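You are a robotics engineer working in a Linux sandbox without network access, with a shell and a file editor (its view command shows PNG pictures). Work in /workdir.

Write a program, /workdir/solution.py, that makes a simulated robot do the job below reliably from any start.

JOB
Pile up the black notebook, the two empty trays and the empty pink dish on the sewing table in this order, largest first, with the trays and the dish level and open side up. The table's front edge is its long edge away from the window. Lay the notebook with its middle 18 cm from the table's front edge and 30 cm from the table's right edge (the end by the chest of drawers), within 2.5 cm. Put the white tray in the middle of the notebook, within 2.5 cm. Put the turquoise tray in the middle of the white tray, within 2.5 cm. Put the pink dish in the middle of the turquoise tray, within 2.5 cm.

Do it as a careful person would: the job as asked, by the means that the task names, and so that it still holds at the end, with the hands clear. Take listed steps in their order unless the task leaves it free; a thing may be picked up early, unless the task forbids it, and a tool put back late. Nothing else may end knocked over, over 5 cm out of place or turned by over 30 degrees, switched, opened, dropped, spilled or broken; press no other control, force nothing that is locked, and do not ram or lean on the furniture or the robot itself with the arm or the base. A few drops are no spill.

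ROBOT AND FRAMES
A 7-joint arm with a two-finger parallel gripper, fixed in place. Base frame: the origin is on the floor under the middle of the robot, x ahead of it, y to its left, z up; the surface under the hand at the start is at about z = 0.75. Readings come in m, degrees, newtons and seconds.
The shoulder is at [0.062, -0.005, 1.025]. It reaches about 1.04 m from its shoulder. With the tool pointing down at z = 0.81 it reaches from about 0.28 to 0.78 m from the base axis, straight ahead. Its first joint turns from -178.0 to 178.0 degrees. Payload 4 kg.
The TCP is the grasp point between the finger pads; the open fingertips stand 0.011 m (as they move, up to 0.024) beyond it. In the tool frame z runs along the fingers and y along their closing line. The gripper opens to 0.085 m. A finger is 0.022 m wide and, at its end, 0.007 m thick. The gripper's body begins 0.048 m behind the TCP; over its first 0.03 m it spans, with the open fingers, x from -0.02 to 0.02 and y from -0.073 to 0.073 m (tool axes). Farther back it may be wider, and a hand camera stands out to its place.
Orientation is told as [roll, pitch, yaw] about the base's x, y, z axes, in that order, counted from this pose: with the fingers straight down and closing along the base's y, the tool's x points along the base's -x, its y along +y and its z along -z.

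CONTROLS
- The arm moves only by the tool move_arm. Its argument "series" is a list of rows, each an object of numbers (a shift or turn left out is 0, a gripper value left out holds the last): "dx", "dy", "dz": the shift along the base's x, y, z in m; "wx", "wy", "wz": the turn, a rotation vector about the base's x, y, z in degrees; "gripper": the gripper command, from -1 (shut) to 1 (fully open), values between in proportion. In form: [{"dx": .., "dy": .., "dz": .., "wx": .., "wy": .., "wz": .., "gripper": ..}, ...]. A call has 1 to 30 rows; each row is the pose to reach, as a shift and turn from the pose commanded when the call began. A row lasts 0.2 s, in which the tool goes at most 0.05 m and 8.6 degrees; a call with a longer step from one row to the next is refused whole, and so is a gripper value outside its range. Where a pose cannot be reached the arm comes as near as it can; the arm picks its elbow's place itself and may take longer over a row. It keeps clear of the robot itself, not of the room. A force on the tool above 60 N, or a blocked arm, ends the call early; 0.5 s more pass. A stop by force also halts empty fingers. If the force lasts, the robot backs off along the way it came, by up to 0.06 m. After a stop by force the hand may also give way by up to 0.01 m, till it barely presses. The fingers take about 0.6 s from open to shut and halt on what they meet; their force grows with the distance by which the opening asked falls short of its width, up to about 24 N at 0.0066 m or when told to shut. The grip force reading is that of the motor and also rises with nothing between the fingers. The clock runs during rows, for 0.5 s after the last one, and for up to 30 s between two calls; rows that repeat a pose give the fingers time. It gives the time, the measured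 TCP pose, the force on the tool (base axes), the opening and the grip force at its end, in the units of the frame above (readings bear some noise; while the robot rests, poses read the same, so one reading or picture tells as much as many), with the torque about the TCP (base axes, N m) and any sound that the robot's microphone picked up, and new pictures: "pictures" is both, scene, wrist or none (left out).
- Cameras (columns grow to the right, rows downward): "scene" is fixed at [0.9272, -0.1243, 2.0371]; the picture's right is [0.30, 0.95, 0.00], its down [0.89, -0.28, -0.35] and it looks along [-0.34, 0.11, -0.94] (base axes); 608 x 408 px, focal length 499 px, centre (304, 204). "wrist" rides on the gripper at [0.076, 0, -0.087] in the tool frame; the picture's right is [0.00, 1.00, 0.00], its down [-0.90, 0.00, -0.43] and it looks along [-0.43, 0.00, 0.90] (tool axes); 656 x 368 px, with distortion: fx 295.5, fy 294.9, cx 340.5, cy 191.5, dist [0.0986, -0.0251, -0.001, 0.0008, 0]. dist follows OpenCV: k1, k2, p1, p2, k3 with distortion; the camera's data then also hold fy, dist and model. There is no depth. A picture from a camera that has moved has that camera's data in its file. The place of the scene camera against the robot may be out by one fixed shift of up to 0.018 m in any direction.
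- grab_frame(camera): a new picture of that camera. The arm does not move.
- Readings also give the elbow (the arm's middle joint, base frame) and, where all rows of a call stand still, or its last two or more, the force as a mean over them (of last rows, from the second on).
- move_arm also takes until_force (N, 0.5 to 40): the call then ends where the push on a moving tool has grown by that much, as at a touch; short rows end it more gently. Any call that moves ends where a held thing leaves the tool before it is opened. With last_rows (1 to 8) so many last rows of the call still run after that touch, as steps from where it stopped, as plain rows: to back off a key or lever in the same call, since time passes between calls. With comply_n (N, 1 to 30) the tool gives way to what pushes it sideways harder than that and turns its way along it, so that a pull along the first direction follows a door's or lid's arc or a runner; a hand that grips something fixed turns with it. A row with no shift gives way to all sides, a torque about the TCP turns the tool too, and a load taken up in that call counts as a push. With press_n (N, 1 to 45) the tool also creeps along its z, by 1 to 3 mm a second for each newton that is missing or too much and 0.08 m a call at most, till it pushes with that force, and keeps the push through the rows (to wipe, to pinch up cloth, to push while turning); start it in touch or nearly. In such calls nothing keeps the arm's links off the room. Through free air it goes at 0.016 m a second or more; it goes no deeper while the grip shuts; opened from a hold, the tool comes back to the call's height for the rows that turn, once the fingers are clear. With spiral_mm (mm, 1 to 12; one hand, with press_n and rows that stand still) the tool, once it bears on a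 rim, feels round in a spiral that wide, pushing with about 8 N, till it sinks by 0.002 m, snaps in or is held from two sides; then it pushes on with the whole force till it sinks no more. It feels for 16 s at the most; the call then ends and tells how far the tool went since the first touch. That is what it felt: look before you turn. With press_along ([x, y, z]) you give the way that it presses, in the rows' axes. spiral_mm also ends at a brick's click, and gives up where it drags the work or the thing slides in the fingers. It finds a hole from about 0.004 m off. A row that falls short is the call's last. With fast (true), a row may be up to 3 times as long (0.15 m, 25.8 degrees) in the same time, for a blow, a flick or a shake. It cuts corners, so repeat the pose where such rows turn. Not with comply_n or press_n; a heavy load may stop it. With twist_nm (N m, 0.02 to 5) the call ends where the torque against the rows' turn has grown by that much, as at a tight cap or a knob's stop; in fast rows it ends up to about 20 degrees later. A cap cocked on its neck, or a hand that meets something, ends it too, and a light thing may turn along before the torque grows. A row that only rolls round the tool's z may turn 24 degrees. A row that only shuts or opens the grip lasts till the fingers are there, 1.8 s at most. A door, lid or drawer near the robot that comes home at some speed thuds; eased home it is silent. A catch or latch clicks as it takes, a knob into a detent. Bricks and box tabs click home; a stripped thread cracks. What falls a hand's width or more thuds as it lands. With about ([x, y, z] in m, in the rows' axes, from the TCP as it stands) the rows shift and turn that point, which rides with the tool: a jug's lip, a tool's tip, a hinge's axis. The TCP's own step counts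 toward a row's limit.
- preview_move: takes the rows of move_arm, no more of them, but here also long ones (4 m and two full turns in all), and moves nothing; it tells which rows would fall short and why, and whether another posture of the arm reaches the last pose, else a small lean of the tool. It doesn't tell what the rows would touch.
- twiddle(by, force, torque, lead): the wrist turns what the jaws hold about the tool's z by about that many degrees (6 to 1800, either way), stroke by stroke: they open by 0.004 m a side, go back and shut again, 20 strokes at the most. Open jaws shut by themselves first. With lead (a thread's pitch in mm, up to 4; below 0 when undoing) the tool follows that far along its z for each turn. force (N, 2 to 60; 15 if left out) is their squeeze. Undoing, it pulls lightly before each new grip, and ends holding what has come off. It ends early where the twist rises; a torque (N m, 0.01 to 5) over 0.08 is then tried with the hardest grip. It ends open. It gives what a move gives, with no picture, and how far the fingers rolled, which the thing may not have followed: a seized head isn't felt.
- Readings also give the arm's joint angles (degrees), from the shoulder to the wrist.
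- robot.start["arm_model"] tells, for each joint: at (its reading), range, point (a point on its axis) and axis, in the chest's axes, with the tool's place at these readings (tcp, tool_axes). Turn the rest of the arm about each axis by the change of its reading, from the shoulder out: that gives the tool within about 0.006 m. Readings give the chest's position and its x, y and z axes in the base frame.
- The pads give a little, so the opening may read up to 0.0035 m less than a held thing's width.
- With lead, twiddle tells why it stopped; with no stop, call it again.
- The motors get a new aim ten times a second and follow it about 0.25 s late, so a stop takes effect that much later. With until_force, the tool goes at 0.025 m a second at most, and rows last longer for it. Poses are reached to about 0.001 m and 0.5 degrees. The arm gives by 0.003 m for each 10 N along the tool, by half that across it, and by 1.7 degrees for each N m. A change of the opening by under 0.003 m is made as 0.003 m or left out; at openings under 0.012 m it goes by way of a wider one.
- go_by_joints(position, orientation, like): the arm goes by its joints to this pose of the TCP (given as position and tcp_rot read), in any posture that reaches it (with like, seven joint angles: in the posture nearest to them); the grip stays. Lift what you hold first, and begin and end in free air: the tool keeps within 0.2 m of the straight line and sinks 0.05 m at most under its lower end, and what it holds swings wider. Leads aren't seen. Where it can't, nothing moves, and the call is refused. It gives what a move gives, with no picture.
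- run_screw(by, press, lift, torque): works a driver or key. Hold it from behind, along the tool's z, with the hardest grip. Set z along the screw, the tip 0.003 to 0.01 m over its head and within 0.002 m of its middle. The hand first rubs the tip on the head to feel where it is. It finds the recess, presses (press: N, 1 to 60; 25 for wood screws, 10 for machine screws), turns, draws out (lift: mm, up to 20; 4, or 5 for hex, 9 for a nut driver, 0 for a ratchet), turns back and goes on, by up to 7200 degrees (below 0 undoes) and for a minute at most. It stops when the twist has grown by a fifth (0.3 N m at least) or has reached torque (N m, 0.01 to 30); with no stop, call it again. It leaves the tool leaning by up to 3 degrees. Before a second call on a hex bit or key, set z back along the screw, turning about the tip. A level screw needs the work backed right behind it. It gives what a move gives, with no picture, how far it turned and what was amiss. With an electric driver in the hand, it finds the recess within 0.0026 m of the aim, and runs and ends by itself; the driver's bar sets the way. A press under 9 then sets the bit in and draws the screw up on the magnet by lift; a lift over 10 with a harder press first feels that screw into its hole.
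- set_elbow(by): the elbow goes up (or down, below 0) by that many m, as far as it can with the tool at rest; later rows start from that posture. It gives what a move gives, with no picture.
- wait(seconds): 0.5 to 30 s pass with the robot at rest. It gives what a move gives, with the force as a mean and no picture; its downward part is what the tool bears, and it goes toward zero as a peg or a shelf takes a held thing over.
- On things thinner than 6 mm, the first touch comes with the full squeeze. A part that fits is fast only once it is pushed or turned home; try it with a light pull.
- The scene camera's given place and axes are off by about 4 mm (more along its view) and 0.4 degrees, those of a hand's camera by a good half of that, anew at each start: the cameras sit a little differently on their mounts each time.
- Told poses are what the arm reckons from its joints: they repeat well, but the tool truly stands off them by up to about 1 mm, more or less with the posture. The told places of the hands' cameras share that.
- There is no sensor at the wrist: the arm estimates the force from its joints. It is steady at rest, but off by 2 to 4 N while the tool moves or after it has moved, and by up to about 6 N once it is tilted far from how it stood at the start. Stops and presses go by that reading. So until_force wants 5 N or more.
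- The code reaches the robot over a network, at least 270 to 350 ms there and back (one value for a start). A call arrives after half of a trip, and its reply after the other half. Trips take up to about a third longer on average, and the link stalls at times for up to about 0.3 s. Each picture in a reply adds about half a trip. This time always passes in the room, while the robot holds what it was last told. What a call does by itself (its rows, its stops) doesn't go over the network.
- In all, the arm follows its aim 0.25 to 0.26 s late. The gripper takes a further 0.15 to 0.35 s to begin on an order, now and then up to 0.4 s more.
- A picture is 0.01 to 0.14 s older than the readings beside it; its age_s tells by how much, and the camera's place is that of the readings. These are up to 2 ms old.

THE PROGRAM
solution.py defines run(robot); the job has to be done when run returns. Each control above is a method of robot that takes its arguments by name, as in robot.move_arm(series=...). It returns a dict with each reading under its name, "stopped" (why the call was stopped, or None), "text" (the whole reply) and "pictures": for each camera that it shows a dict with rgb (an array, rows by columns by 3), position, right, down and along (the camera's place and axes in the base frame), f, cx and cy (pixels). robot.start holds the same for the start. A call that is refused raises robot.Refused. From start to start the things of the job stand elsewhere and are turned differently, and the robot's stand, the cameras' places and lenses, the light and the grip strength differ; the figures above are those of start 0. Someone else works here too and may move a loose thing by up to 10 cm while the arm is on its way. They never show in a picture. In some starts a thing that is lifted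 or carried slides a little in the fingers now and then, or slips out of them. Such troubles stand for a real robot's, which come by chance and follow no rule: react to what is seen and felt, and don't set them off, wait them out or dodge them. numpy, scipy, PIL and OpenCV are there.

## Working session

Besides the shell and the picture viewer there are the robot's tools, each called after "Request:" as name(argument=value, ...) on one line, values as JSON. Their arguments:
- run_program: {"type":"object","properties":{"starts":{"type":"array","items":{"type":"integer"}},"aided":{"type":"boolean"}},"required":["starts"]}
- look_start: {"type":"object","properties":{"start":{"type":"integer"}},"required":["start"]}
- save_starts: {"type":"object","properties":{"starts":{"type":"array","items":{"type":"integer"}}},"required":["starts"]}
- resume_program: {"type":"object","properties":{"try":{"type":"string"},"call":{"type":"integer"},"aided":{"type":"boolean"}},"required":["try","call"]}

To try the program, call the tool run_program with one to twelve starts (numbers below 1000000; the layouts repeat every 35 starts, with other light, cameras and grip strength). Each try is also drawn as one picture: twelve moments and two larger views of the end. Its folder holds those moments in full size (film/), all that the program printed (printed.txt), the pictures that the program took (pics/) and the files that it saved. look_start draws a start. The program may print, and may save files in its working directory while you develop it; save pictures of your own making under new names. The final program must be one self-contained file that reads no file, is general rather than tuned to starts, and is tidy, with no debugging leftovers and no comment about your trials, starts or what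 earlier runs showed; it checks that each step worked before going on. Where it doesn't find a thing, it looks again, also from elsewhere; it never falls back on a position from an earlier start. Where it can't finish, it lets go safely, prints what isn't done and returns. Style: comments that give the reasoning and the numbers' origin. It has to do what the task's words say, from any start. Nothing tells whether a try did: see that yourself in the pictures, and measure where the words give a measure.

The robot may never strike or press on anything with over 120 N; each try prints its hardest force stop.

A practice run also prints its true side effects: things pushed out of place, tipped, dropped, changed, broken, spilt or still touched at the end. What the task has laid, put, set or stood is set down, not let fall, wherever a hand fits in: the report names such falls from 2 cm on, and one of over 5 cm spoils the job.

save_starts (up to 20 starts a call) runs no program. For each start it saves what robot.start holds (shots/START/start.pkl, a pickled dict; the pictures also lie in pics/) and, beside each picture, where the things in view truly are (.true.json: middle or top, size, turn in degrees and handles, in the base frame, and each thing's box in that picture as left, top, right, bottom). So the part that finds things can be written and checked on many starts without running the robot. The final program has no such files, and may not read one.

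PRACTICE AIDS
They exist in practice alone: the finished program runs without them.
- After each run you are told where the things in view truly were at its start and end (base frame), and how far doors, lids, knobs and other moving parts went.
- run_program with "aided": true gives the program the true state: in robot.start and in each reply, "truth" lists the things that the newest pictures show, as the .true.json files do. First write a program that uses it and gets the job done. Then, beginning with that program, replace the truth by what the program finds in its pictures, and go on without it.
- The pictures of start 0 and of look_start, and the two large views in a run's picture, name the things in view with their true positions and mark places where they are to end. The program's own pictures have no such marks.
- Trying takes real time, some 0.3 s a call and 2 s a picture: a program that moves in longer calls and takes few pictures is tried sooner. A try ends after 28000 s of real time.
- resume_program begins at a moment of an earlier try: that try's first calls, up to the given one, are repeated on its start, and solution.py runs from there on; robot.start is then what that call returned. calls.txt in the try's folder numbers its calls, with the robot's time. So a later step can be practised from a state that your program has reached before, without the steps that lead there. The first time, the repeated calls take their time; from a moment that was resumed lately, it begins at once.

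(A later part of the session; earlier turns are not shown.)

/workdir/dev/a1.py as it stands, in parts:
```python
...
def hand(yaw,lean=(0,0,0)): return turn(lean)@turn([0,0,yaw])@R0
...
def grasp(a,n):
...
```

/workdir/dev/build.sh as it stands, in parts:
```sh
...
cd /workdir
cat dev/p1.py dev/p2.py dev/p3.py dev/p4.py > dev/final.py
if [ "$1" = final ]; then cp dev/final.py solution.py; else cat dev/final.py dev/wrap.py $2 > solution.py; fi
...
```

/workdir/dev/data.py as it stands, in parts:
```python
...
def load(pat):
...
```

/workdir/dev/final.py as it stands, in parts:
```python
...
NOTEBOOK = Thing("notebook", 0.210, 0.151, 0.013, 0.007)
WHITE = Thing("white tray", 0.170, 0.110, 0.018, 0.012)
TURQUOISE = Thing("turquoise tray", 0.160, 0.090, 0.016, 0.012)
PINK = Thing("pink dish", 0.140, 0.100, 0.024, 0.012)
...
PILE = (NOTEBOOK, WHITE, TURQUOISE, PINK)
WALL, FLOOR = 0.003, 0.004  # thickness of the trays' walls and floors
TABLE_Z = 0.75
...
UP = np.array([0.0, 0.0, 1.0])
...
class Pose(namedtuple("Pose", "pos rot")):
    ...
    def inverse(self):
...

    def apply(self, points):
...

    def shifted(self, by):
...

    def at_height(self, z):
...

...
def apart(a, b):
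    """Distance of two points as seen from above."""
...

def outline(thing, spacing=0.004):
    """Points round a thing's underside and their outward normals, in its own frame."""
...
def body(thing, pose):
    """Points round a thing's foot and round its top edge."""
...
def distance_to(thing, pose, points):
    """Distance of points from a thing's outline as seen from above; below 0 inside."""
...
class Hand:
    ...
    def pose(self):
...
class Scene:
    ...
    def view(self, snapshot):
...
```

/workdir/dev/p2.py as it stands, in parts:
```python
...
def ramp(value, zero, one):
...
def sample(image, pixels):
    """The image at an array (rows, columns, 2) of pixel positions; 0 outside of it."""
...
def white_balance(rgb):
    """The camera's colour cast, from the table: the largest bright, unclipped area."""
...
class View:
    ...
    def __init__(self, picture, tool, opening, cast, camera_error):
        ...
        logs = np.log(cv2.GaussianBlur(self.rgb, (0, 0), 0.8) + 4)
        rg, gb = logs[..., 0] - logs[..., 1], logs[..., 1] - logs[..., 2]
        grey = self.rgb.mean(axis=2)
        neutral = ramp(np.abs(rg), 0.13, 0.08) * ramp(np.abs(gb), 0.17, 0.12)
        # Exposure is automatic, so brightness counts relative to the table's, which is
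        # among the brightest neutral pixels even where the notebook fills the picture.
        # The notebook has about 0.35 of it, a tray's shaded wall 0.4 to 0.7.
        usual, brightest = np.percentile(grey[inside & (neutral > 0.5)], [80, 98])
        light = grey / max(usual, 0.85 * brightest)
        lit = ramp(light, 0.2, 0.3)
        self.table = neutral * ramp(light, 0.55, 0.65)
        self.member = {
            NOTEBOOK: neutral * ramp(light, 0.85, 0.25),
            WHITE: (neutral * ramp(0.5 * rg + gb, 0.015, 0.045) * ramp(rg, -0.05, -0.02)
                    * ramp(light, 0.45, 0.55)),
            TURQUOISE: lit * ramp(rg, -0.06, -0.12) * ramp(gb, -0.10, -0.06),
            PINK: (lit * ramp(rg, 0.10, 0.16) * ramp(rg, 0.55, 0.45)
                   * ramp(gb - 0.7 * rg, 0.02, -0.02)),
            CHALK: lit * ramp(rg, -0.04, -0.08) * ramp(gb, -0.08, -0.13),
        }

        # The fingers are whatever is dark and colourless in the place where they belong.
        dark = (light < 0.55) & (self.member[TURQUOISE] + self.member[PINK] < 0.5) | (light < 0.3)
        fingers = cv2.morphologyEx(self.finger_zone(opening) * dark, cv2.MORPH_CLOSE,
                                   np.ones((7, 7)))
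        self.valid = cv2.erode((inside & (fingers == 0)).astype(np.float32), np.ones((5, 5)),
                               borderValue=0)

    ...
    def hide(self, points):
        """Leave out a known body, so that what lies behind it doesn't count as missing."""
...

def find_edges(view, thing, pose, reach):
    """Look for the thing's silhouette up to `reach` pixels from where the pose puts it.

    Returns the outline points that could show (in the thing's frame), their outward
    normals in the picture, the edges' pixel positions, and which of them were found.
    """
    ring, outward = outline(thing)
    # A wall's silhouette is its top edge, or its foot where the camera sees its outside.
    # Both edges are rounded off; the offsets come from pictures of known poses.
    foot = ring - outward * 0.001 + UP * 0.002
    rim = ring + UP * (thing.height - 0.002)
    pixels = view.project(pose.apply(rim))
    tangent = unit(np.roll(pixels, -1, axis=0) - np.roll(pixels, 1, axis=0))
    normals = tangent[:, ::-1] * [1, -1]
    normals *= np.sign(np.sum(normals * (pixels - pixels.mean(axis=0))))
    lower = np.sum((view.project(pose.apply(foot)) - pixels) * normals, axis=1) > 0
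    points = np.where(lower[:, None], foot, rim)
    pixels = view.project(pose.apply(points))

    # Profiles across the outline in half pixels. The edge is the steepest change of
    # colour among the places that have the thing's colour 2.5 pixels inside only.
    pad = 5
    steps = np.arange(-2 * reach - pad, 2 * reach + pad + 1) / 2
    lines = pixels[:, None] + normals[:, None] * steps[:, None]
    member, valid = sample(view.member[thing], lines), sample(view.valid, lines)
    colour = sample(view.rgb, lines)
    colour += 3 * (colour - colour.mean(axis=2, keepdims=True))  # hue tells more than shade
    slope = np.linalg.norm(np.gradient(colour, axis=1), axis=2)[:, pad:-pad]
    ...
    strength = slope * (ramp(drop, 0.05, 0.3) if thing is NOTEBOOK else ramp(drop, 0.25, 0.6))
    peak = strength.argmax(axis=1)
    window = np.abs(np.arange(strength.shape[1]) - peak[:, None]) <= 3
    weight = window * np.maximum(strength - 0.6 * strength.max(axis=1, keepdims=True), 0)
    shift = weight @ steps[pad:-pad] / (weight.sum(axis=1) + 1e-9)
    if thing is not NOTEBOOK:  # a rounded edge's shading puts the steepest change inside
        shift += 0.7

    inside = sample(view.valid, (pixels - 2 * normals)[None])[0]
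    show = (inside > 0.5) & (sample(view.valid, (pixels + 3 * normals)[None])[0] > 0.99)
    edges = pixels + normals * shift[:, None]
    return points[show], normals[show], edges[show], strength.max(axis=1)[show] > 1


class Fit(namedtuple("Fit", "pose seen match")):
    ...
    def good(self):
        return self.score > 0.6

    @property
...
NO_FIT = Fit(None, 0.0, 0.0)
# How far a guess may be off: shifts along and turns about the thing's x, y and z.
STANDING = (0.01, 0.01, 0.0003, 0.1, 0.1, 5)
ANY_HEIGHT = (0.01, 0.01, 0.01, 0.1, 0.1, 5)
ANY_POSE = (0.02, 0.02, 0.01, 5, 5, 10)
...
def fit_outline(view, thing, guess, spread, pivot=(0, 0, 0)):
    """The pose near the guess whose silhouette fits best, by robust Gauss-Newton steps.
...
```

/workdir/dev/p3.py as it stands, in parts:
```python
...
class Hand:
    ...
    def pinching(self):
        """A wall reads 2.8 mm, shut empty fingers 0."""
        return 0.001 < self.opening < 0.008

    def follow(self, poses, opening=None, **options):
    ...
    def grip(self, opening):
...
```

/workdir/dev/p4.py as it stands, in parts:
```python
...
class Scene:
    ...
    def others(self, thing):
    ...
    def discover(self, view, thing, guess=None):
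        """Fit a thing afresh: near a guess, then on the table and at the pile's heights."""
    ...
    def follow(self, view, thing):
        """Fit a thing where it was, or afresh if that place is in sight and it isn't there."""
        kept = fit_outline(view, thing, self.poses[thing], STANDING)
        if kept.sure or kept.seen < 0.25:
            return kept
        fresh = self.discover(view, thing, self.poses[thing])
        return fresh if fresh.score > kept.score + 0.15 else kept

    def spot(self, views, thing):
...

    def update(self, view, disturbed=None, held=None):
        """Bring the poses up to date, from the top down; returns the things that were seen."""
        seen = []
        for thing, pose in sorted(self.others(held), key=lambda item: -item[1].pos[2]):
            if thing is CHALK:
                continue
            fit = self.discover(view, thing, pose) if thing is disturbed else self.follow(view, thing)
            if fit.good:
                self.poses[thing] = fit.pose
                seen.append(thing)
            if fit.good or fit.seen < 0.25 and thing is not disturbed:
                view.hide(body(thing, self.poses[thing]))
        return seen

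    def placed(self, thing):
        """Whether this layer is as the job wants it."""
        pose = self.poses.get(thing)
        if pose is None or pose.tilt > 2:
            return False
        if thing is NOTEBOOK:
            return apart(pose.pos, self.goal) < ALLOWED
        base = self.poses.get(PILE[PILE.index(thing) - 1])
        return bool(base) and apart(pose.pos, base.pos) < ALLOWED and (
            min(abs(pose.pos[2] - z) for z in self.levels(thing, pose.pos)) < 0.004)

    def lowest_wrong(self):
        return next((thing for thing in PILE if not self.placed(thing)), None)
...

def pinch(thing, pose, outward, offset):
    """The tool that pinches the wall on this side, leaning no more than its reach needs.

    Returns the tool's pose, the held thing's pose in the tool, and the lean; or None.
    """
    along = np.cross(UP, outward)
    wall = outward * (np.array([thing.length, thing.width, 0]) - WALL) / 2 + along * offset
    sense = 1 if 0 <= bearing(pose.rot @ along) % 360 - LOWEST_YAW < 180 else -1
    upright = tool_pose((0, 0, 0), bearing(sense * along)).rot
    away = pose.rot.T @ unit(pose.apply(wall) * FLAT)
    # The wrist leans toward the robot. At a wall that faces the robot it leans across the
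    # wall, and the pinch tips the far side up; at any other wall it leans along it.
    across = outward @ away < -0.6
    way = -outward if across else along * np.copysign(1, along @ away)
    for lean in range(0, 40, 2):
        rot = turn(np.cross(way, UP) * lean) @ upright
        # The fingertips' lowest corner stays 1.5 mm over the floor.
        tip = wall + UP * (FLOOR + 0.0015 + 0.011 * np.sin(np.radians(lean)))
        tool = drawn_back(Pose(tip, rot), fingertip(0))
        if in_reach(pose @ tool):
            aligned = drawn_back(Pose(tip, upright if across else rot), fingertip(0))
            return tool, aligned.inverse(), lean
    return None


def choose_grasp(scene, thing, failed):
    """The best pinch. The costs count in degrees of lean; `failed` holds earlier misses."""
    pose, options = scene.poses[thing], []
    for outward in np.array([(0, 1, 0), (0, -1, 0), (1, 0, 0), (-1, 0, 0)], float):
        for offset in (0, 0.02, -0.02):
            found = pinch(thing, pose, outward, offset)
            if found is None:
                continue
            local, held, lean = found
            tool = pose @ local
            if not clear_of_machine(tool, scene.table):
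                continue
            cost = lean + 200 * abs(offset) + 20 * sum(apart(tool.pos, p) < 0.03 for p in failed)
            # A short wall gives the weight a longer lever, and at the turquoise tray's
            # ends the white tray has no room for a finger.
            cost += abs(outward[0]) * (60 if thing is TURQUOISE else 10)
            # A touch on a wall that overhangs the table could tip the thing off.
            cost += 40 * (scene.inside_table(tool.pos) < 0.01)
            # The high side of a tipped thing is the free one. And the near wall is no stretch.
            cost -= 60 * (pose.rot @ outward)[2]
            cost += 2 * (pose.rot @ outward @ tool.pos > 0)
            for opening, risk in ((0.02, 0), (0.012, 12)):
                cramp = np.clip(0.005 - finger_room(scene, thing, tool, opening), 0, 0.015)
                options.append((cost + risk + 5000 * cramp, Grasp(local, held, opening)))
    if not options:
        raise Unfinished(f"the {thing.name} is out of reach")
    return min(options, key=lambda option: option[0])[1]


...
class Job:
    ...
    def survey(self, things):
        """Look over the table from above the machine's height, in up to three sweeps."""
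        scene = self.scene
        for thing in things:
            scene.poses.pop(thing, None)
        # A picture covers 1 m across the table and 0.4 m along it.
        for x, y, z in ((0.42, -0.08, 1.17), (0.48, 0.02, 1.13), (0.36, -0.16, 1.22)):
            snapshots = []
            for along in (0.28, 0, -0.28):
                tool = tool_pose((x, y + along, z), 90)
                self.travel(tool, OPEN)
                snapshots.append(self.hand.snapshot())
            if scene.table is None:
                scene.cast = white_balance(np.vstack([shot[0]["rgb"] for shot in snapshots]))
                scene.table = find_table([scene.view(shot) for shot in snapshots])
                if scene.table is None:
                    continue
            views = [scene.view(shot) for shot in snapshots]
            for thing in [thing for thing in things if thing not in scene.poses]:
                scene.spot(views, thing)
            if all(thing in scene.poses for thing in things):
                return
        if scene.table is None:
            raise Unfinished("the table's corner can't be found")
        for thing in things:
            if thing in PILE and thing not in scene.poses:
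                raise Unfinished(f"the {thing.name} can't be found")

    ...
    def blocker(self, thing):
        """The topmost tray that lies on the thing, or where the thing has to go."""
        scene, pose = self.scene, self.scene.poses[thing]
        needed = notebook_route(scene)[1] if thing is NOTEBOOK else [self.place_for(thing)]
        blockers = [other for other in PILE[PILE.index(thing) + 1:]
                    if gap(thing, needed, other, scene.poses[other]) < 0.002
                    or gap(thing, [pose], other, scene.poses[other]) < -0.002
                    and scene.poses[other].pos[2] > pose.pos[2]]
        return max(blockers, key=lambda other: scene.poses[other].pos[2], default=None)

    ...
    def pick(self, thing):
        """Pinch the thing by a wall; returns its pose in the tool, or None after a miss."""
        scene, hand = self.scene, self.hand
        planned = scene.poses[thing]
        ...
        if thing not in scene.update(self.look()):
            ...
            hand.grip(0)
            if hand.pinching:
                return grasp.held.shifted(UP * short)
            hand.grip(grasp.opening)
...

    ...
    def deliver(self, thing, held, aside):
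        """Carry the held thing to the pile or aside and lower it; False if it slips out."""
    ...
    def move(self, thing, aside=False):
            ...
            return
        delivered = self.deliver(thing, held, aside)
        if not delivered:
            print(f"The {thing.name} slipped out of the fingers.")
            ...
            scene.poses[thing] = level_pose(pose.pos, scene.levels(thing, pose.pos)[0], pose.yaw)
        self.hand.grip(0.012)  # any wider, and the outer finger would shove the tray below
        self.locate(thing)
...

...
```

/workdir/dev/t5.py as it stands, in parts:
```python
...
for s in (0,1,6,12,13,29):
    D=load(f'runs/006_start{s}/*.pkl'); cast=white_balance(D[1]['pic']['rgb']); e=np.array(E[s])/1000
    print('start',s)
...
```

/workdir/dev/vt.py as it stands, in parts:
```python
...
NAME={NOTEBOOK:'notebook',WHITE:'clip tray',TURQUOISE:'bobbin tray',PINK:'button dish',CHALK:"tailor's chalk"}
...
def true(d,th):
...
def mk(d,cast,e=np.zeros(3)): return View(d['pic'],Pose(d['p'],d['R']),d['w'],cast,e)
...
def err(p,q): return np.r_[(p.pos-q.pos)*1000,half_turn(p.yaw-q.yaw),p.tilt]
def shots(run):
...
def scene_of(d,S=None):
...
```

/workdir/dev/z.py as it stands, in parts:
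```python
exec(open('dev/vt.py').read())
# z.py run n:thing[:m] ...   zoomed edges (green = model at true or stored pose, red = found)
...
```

View /workdir/dev/m1.png

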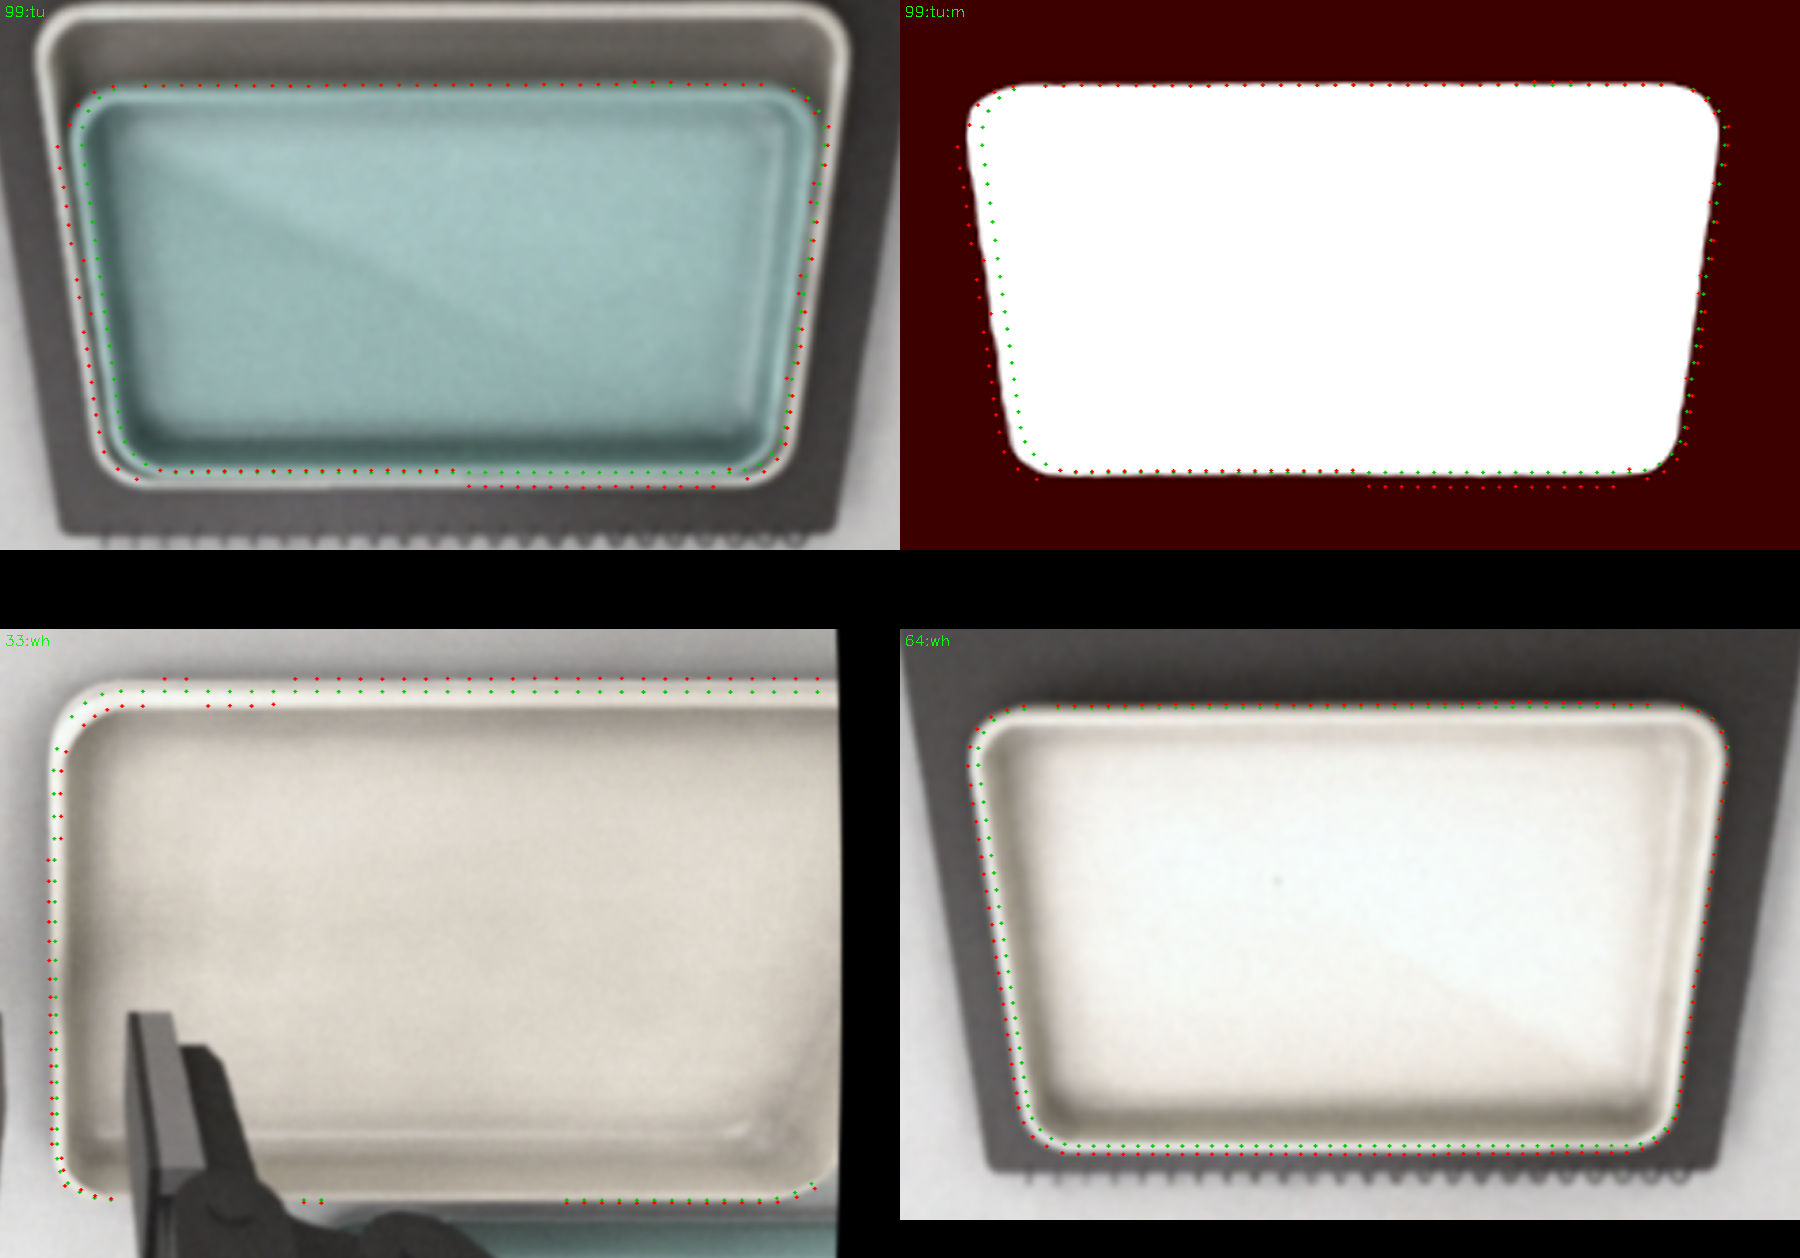

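```bash
cd /workdir; python3 - <<'E'
s=open('dev/p2.py').read()
a=s.index('    # Profiles across the outline in half pixels.'); b=s.index('    inside = sample(view.valid, (pixels - 2')
s=s[:a]+'''    # Profiles across the outline in half pixels. The edge is the steepest fall of the
    # thing's signal among the places that have its colour 2.5 pixels inside only.
    pad = 5
    steps = np.arange(-2 * reach - pad, 2 * reach + pad + 1) / 2
    lines = pixels[:, None] + normals[:, None] * steps[:, None]
    valid = sample(view.valid, lines)
    member = sample(view.member[thing], lines)
    # The white rim, up to 9 pixels wide, may be overexposed: its tint can lie further in.
    within = sample(view.near_white, lines) if thing is WHITE else member
    drop = (within[:, :-2 * pad] - member[:, 2 * pad:]) * valid[:, :-2 * pad] * valid[:, 2 * pad:]
    fall = -np.gradient(sample(view.rgb, lines) @ SIGNAL[thing], axis=1)[:, pad:-pad]
    # The notebook's own shadow is nearly as dark as it, so a small drop must do there.
    strength = fall * (ramp(drop, 0.05, 0.3) if thing is NOTEBOOK else ramp(drop, 0.25, 0.6))
    peak = strength.argmax(axis=1)
    window = np.abs(np.arange(strength.shape[1]) - peak[:, None]) <= 3
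    weight = window * np.maximum(strength - 0.6 * strength.max(axis=1, keepdims=True), 0)
    shift = weight @ steps[pad:-pad] / (weight.sum(axis=1) + 1e-9) + BIAS[thing]

'''+s[b:]
s=s.replace('def find_edges(','''# Weights on red, green and blue for a signal that is higher on the thing than on all its
# neighbours. The coloured ones ignore brightness, so that a bright rim nearby doesn't
# draw their edges; the dish's also ignores the brown of the floor.
SIGNAL = {NOTEBOOK: np.array([-1, -1, -1]) / 3, WHITE: np.array([10, 1, -8]) / 3,
          TURQUOISE: np.array([-1.5, 1.5, 0]), PINK: np.array([1.5, -2.8, 1.3])}
BIAS = {NOTEBOOK: 0, WHITE: 0, TURQUOISE: 0, PINK: 0}


def find_edges(''')
s=s.replace('''        # The fingers are whatever''','''        self.near_white = cv2.dilate(cv2.medianBlur(self.member[WHITE], 3), np.ones((13, 13)))

        # The fingers are whatever''')
s=s.replace("STANDING = (0.01, 0.01, 0.0003, 0.1, 0.1, 5)","STANDING = (0.01, 0.01, 0, 0, 0, 5)").replace("ANY_HEIGHT = (0.01, 0.01, 0.01, 0.1, 0.1, 5)","ANY_HEIGHT = (0.01, 0.01, 0.01, 0, 0, 5)")
open('dev/p2.py','w').write(s)
E
cat > dev/cal.py <<'E'
exec(open('dev/vt.py').read())
from scipy.optimize import least_squares
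E0={0:(-3.9,.8,8.5),1:(.3,2.5,6),6:(1.4,2,2.2),12:(-1.4,1.7,7.8),13:(-2,.5,2),29:(-2.8,-.4,3)}
obs=[]; starts=(0,1,6,12,13,29)
def add(si,d,cast,e,ref):
    v=mk(d,cast,e)
    for th in PILE[::-1]:
        ti=PILE.index(th)
        if NAME[th] not in d['truth']: continue
        t=d['truth'][NAME[th]]; p=true(d,th)
        if t['tilt']>0: continue
        z=min((.75,.763,.767,.783),key=lambda z:abs(z-p.pos[2])); p=p.at_height(z)
        if apart(p.pos,d['p'])>0.25 and d['p'][2]<1.1: continue
        f=fit_outline(v,th,p,(.005,.005,.002,0,0,1))
        if f.seen>0.3 and f.match>0.5 and apart(f.pose.pos,p.pos)<0.006:
            pts,n,ee,fd=find_edges(v,th,f.pose,4)
            ring,out=outline(th); idx=np.argmin(np.linalg.norm(pts[:,None,:2]-ring[None,:,:2],axis=2),1)
            key=keys.setdefault((si,ti,tuple(t['centre'])),len(keys))
            obs.append((si,ti,v.origin,v.axes,v.focal,v.centre,p,ring[idx][fd],out[idx][fd],(pts[:,2]<0.003)[fd],n[fd],ee[fd],key))
        v.hide(body(th,f.pose))
keys={}
for si,s in enumerate(starts):
    D=load(f'runs/006_start{s}/*.pkl'); cast=white_balance(D[1]['pic']['rgb'])
    for d in D:
        if d['tag'] in('sB','nb95','nb86','nbdone','end') or 'view' in d['tag'] or 'done' in d['tag']: add(si,d,cast,np.array(E0[s])/1000,D)
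nk=len(keys); print(len(obs),nk)
def res(x,detail=False):
    G=x[:24].reshape(4,6); C=x[24:60].reshape(6,6); O=x[60:].reshape(nk,3); r=[]
    for si,ti,o,A,F,c,p,ring,out,low,n,e,key in obs:
        th=PILE[ti]; fi,rx,ry,drop,pb,pf=G[ti]/1000
        P=ring-np.where(low[:,None],out*fi,out*[rx,ry,0])+UP*np.where(low,0.002,th.height-0.002-drop)[:,None]
        P=P+np.cross(UP,P)*O[key,2]/573
        q=(p.apply(P)+np.r_[O[key,:2],0]/1000-o)@A.T
        q=q-C[si,:3]/1000; q=q+np.cross(q,C[si,3:])/57.3
        r.append(np.sum((c+F*q[:,:2]/q[:,2:]-e)*n,1)-np.where(low,pf,pb)*1000)
    if detail: return r
    return np.r_[np.concatenate([rr[::3]*(0.3 if o[1]==0 else 1) for rr,o in zip(r,obs)]),(C/[2,2,4,.2,.2,.2]).ravel()*.3,(O/[.3,.3,3]).ravel()*.3,(G*W).ravel()]
W=np.ones((4,6))*0.01; W[:,3]=3
if len(sys.argv)>1: W[1:,4:]=100
sol=least_squares(res,np.zeros(60+3*nk),loss='cauchy',f_scale=0.5,max_nfev=15)
np.set_printoptions(precision=2)
print('foot inset, rim inset x y, extra drop, pix bias rim, foot\n',sol.x[:24].reshape(4,6));print(sol.x[24:60].reshape(6,6))
r=res(sol.x,True)
for ti in range(4):
    for lowv in(0,1):
        a=np.concatenate([rr[o[9]==lowv] for rr,o in zip(r,obs) if o[1]==ti]); print(ti,lowv,len(a),np.percentile(a,[5,25,50,75,95]))
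E
time python3 dev/cal.py; python3 dev/z.py 009_start12 99:tu 66:tu 33:wh 31:wh
```

```text
Traceback (most recent call last):
  File "/workdir/dev/cal.py", line 25, in <module>
    if d['tag'] in('sB','nb95','nb86','nbdone','end') or 'view' in d['tag'] or 'done' in d['tag']: add(si,d,cast,np.array(E0[s])/1000,D)
                                                                                                   ~~~^^^^^^^^^^^^^^^^^^^^^^^^^^^^^^^^^^
  File "/workdir/dev/cal.py", line 6, in add
    v=mk(d,cast,e)
  File "<string>", line 9, in mk
  File "<string>", line 208, in __init__
cv2.error: OpenCV(4.12.0) /io/opencv/modules/imgproc/src/median_blur.simd.hpp:887: error: (-210:Unsupported format or combination of formats)  in function 'medianBlur'


real	0m0.799s
user	0m0.663s
sys	0m0.156s
Traceback (most recent call last):
  File "/workdir/dev/z.py", line 5, in <module>
    n,t,*o=a.split(':'); i=[k for k,d in enumerate(S) if d['n']==int(n)][0]; d=S[i]; sc,v=scene_of(d,S)
                                                                                          ~~~~~~~~^^^^^
  File "<string>", line 31, in scene_of
  File "<string>", line 592, in view
  File "<string>", line 208, in __init__
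cv2.error: OpenCV(4.12.0) /io/opencv/modules/imgproc/src/median_blur.simd.hpp:887: error: (-210:Unsupported format or combination of formats)  in function 'medianBlur'
```

View /workdir/dev/m1.png

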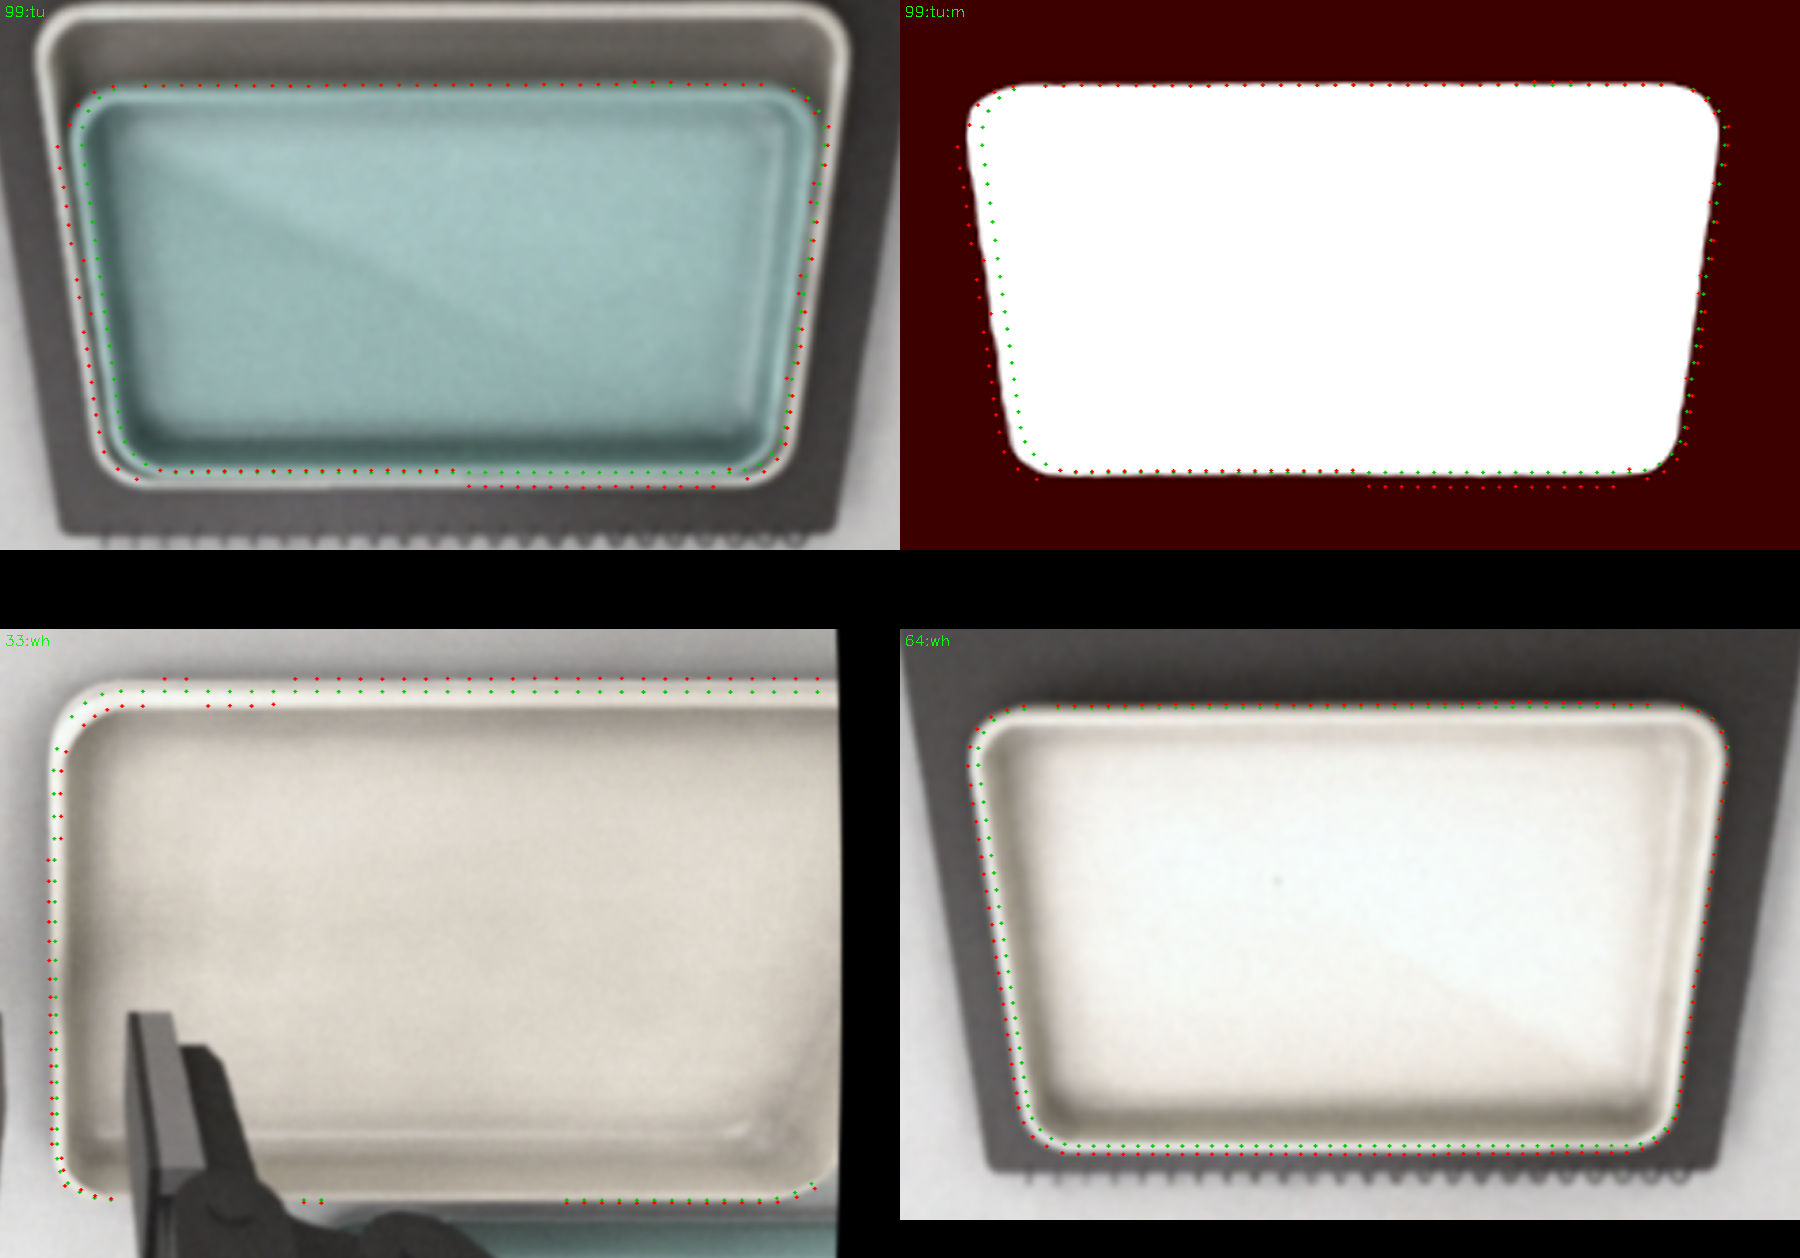

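```bash
cd /workdir; sed -i 's/light = grey \/ max(usual, 0.85 \* brightest)/light = grey \/ float(max(usual, 0.85 * brightest))/' dev/p2.py; time python3 dev/cal.py && python3 dev/cal.py nobias
```

```text
204 59
foot inset, rim inset x y, extra drop, pix bias rim, foot
 [[-0.57 -1.16 -0.84  2.18  0.8  -1.06]
 [-0.49  0.39  0.47  0.58 -0.79  1.43]
 [-0.01  0.17  0.26  0.76 -0.48  1.  ]
 [ 1.   -0.13 -0.1   0.7   0.02  0.36]]
[[-1.27 -0.84 -0.51 -0.03  0.31  0.18]
 [-0.77  0.22 -0.68  0.09  0.11  0.1 ]
 [-0.88 -0.27 -1.23 -0.12  0.12  0.04]
 [-0.49  0.01 -0.22  0.21  0.08  0.06]
 [-0.26 -0.78 -1.46  0.01  0.09  0.  ]
 [ 0.16 -0.58 -0.84  0.04  0.08 -0.08]]
0 0 6515 [-1.9  -0.35 -0.02  0.36  1.46]
0 1 347 [-2.25 -0.17  0.03  0.28  0.95]
1 0 3963 [-0.71 -0.2   0.    0.19  0.61]
1 1 1068 [-0.81 -0.3   0.04  0.59  2.22]
2 0 3525 [-0.63 -0.22 -0.    0.21  0.49]
2 1 679 [-0.7  -0.22  0.14  0.95 10.17]
3 0 3518 [-0.61 -0.22  0.01  0.23  0.65]
3 1 663 [-1.18 -0.38  0.02  0.43  1.39]
204 59
foot inset, rim inset x y, extra drop, pix bias rim, foot
 [[-0.3  -0.88 -0.48  1.96  0.68 -1.13]
 [ 0.32  0.19  0.31  0.9  -0.62  0.  ]
 [ 0.63 -0.22 -0.05  1.03 -0.    0.  ]
 [ 1.2  -0.14 -0.11  0.91  0.   -0.02]]
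[[-1.35 -1.03 -0.41 -0.04  0.31  0.19]
 [-0.8   0.15 -0.55  0.11  0.12  0.11]
 [-0.9  -0.32 -1.   -0.1   0.15  0.04]
 [-0.66 -0.01 -0.12  0.23  0.11  0.09]
 [-0.47 -0.89 -1.29  0.02  0.13  0.  ]
 [ 0.11 -0.69 -0.75  0.06  0.11 -0.06]]
0 0 6515 [-2.15 -0.31 -0.02  0.31  1.22]
0 1 347 [-2.16 -0.17  0.01  0.26  0.83]
1 0 3963 [-0.65 -0.19 -0.    0.19  0.56]
1 1 1068 [-0.62 -0.19  0.07  0.81  2.6 ]
2 0 3525 [-0.68 -0.24 -0.03  0.17  0.48]
2 1 679 [-0.91 -0.22  0.35  0.94  9.93]
3 0 3518 [-0.62 -0.21  0.02  0.24  0.65]
3 1 663 [-1.21 -0.35  0.04  0.44  1.42]
real	1m17.104s
user	1m19.693s
sys	0m0.982s
```

```bash
cd /workdir; python3 - <<'E'
s=open('dev/p2.py').read()
s=s.replace("BIAS = {NOTEBOOK: 0, WHITE: 0, TURQUOISE: 0, PINK: 0}\n","").replace(" + BIAS[thing]","")
s=s.replace("rim = ring + UP * (thing.height - 0.002)","rim = ring + UP * (thing.height - 0.003)")
s=s.replace('''        return self.score > 0.6
''','''        return self.score > (0.6 if self.seen > 0.35 else 0.8)  # a scrap can match by chance
''')
open('dev/p2.py','w').write(s)

s=open('dev/p3.py').read()
s=s.replace('''        """A wall reads 2.8 mm, shut empty fingers 0."""
        return 0.001 < self.opening < 0.008
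''','''        """Shut empty fingers read 0, one wall 2.8 mm, the walls of two nested trays 5.5 mm."""
        return 0.001 < self.opening < 0.008
''')
open('dev/p3.py','w').write(s)

s=open('dev/p4.py').read()
a=s.index('    def update('); b=s.index('    def placed(')
s=s[:a]+'''    def update(self, view, disturbed=None, held=None):
        """Measure the things near the hand anew, from the top down; returns those seen."""
        seen = []
        for thing, pose in sorted(self.others(held), key=lambda item: -item[1].pos[2]):
            if thing is disturbed:
                fit = self.discover(view, thing, pose)
            elif thing in PILE and distance_to(thing, pose, view.tool.pos) < 0.1:
                fit = self.follow(view, thing)
            else:  # a slanting view from afar would only spoil what is known
                fit = NO_FIT
            if fit.good:
                self.poses[thing] = fit.pose
                seen.append(thing)
            if fit.good or fit.seen < 0.25 and thing is not disturbed:
                view.hide(body(thing, self.poses[thing]))
        return seen

    @property
    def nested(self):
        """Whether the turquoise tray stands inside the white one."""
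        if TURQUOISE not in self.poses:
            return False
        place = self.poses[WHITE].inverse().apply(self.poses[TURQUOISE].pos)
        return apart(place, (0, 0)) < 0.012 and abs(place[2] - FLOOR) < 0.004

'''+s[b:]
s=s.replace('''        if kept.sure or kept.seen < 0.25:
            return kept
        fresh = self.discover(view, thing, self.poses[thing])
        return fresh if fresh.score > kept.score + 0.15 else kept
''','''        if kept.sure or kept.seen < 0.25:
            return kept
        fresh = self.discover(view, thing, self.poses[thing])
        return fresh if fresh.score > kept.score + 0.15 else kept
''')
s=s.replace("def pinch(thing, pose, outward, offset):","def pinch(thing, pose, outward, offset, floor):")
s=s.replace("tip = wall + UP * (FLOOR + 0.0015","tip = wall + UP * (floor + 0.0015")
s=s.replace('''    pose, options = scene.poses[thing], []
''','''    pose, options = scene.poses[thing], []
    # With the turquoise tray inside, the white one is taken by the walls of both.
    floor = 2 * FLOOR if thing is WHITE and scene.nested else FLOOR
''')
s=s.replace("pinch(thing, pose, outward, offset)\n","pinch(thing, pose, outward, offset, floor)\n")
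s=s.replace("((0.02, 0), (0.012, 12))","((0.02, 0), (0.03, 5), (0.012, 12))")
s=s.replace("((0.42, -0.08, 1.17), (0.48, 0.02, 1.13), (0.36, -0.16, 1.22))","((0.42, -0.08, 1.17), (0.48, 0.02, 1.13), (0.34, -0.14, 1.19))")
s=s.replace('''        blockers = [other for other in PILE[PILE.index(thing) + 1:]
                    if gap''','''        # No finger fits beside the nested turquoise tray: it goes wherever the white one goes.
        trays = [t for t in PILE[PILE.index(thing) + 1:] if not (t is TURQUOISE and scene.nested)]
        blockers = [other for other in trays
                    if gap''')
s=s.replace('''            if hand.pinching:
                return grasp.held''','''            walls = round(hand.opening / WALL)
            if walls == (2 if thing is WHITE and scene.nested else 1):
                return grasp.held''')
s=s.replace('''        delivered = self.deliver(thing, held, aside)
''','''        loaded = thing is WHITE and scene.nested
        if loaded:
            del scene.poses[TURQUOISE]
        delivered = self.deliver(thing, held, aside)
''')
s=s.replace('''        self.hand.grip(0.012)  # any wider''','''        if loaded:
            scene.poses[TURQUOISE] = scene.poses[WHITE].shifted(UP * FLOOR)
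        self.hand.grip(0.012)  # any wider''')
open('dev/p4.py','w').write(s)
E
cat > dev/t6.py <<'E'
exec(open('dev/vt.py').read())
S=shots('009_start12'); by={d['n']:d for d in S}
rows=[];vals=[]
for n in (10,12):
    sc,v=scene_of(by[n],S); f=fit_outline(v,TURQUOISE,sc.poses[TURQUOISE],ANY_HEIGHT)
    rows.append(np.hstack([v.tool.rot,-np.eye(3)[:,:2]])); vals.append(UP*TABLE_Z-f.pose.pos)
e=np.linalg.lstsq(np.vstack(rows),np.hstack(vals),rcond=None)[0][:3]; print(e*1000)
def show(tag,v,sc,th,p):
    f=fit_outline(v,th,p.shifted([.003,-.003,.003]),ANY_POSE); h=f.pose.apply(outline(th)[0])[:,2]-p.pos[2]
    k=fit_outline(v,th,p,STANDING)
    print(tag,th.name[:2],err(f.pose,p),'h %.1f %.1f'%(h.min()*1000,h.max()*1000),'s%.2f m%.2f'%f[1:],'| level',err(k.pose,p)[[0,1,3]],'m%.2f'%k.match)
    v.hide(body(th,k.pose))
lev=lambda p:p.at_height(min((.75,.763,.767,.783),key=lambda z:abs(z-p.pos[2])))
for n,ths in ((14,[NOTEBOOK]),(31,[WHITE]),(33,[WHITE]),(64,[WHITE,NOTEBOOK]),(66,[TURQUOISE]),(99,[TURQUOISE,WHITE]),(109,[TURQUOISE,WHITE]),(114,[TURQUOISE,WHITE])):
    by[n]['e']=e; sc,v=scene_of(by[n],S)
    for th in ths: show(n,v,sc,th,lev(true(by[n],th)))
E0={0:(-5.2,-.2,8.1),1:(-.5,2.6,5.4),6:(.5,1.7,1.2),12:(-2,1.7,7.7),13:(-2.5,-.4,.7),29:(-2.7,-1.1,2.2)}
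for s in E0:
    D=load(f'runs/006_start{s}/*.pkl'); cast=white_balance(D[1]['pic']['rgb']); d=D[-1]; v=mk(d,cast,np.array(E0[s])/1000)
    for th in PILE[:0:-1]: show('end%d'%s,v,None,th,lev(true(d,th)))
E
python3 dev/t6.py
```

```text
[-0.2  1.5  8.3]
14 no [ 1.  -2.7 -1.   0.1  1. ] h -2.4 0.4 s1.00 m0.94 | level [ 1.  -2.5  0. ] m1.00
31 wh [1.  0.1 0.1 0.1 0.8] h -1.2 1.3 s1.00 m1.00 | level [1.  0.1 0.1] m1.00
33 wh [2.2 0.  0.9 0.1 0.5] h 0.3 1.5 s0.61 m1.00 | level [2.2 0.1 0.1] m1.00
64 wh [0.5 0.  0.9 0.1 1.8] h -0.8 2.7 s1.00 m1.00 | level [ 0.5 -0.   0.1] m1.00
64 no [ 0.8 -2.  -0.8  0.1  1. ] h -2.9 1.3 s1.00 m0.99 | level [ 0.5 -1.9  0.1] m1.00
66 tu [ 1.1  0.3 -0.   0.1  0.4] h -0.7 0.6 s1.00 m1.00 | level [1.1 0.3 0.1] m1.00
99 tu [ 1.5 -0.   0.8  0.1  0.6] h 0.2 1.3 s1.00 m1.00 | level [1.4 0.1 0.1] m1.00
99 wh [ 0.5 -0.3  1.5  0.1  1.1] h 0.0 2.9 s0.81 m0.76 | level [ 0.3 -0.5  0.1] m0.85
109 tu [ 1.3 -0.4  0.7  0.1  1. ] h -0.2 1.5 s1.00 m1.00 | level [ 1.3 -0.4  0.1] m1.00
109 wh [ 0.6 -1.1  1.3  0.2  1. ] h 0.3 2.3 s1.00 m0.92 | level [ 0.4 -1.1  0.3] m0.93
114 tu [ 1.1 -0.3  0.6  0.2  0.5] h 0.1 1.1 s1.00 m1.00 | level [ 1.1 -0.1  0.1] m1.00
114 wh [ 0.3 -1.2  1.3  0.1  1.9] h -0.7 3.3 s1.00 m0.90 | level [ 0.1 -1.1  0.2] m0.92
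end0 pi [1.3 2.  0.8 0.2 0.3] h 0.4 1.3 s1.00 m1.00 | level [1.3 2.2 0.1] m1.00
end0 tu [ 1.9  2.2  1.3 -0.3  0.3] h 0.9 1.7 s0.52 m1.00 | level [ 2.   2.5 -0.3] m1.00
end0 wh [ 2.   1.7  2.1 -0.   0.4] h 1.6 2.6 s0.55 m0.97 | level [ 1.3  2.3 -0.3] m1.00
end1 pi [-1.2  1.4  0.2  0.1  0.4] h -0.3 0.7 s1.00 m1.00 | level [-1.2  1.4  0.1] m1.00
end1 tu [-0.3  1.5  1.3 -0.   0.5] h 0.6 2.0 s0.51 m1.00 | level [-0.2  1.7  0. ] m1.00
end1 wh [-0.6  2.   1.1  0.1  0.6] h 0.3 1.9 s0.58 m1.00 | level [-0.8  2.3  0.2] m1.00
end6 pi [-1.4  1.7  0.6 -0.4  0.3] h 0.1 1.1 s1.00 m1.00 | level [-1.4  1.8 -0.4] m1.00
end6 tu [-0.9  2.3  1.8 -0.2  0.1] h 1.6 1.9 s0.51 m1.00 | level [-1.1  2.7 -0.3] m1.00
end6 wh [-0.6  1.8  1.4  0.1  0.7] h 0.8 2.1 s0.58 m1.00 | level [-0.6  2.   0.2] m1.00
end12 pi [-0.   1.3  0.4  0.   0.4] h -0.0 0.9 s1.00 m1.00 | level [-0.   1.4  0. ] m1.00
end12 tu [ 1.   1.5  1.2 -0.3  0.2] h 1.0 1.4 s0.51 m1.00 | level [ 1.   1.8 -0.3] m1.00
end12 wh [-0.   2.   2.  -0.3  2.1] h -1.6 5.5 s0.54 m0.70 | level [-0.1  1.5  0. ] m0.96
end13 pi [1.  1.1 0.7 0.  0.3] h 0.4 1.1 s1.00 m1.00 | level [1.  1.2 0. ] m1.00
end13 tu [1.2 1.1 2.2 0.1 0.3] h 1.7 2.7 s0.51 m1.00 | level [0.8 1.6 0.2] m0.95
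end13 wh [ 1.5  0.7  1.3 -0.1  0.3] h 0.9 1.8 s0.56 m1.00 | level [ 1.6  1.1 -0.1] m1.00
end29 pi [0.5 0.2 0.6 0.1 0.2] h 0.3 0.9 s1.00 m1.00 | level [0.5 0.3 0.1] m1.00
end29 tu [ 1.5 -0.1  1.8 -0.1  0.1] h 1.6 2.0 s0.51 m1.00 | level [ 1.3  0.2 -0. ] m1.00
end29 wh [ 0.6 -0.1  1.4 -0.1  0.5] h 0.6 2.2 s0.52 m0.87 | level [ 0.3 -0.1  0. ] m1.00
```

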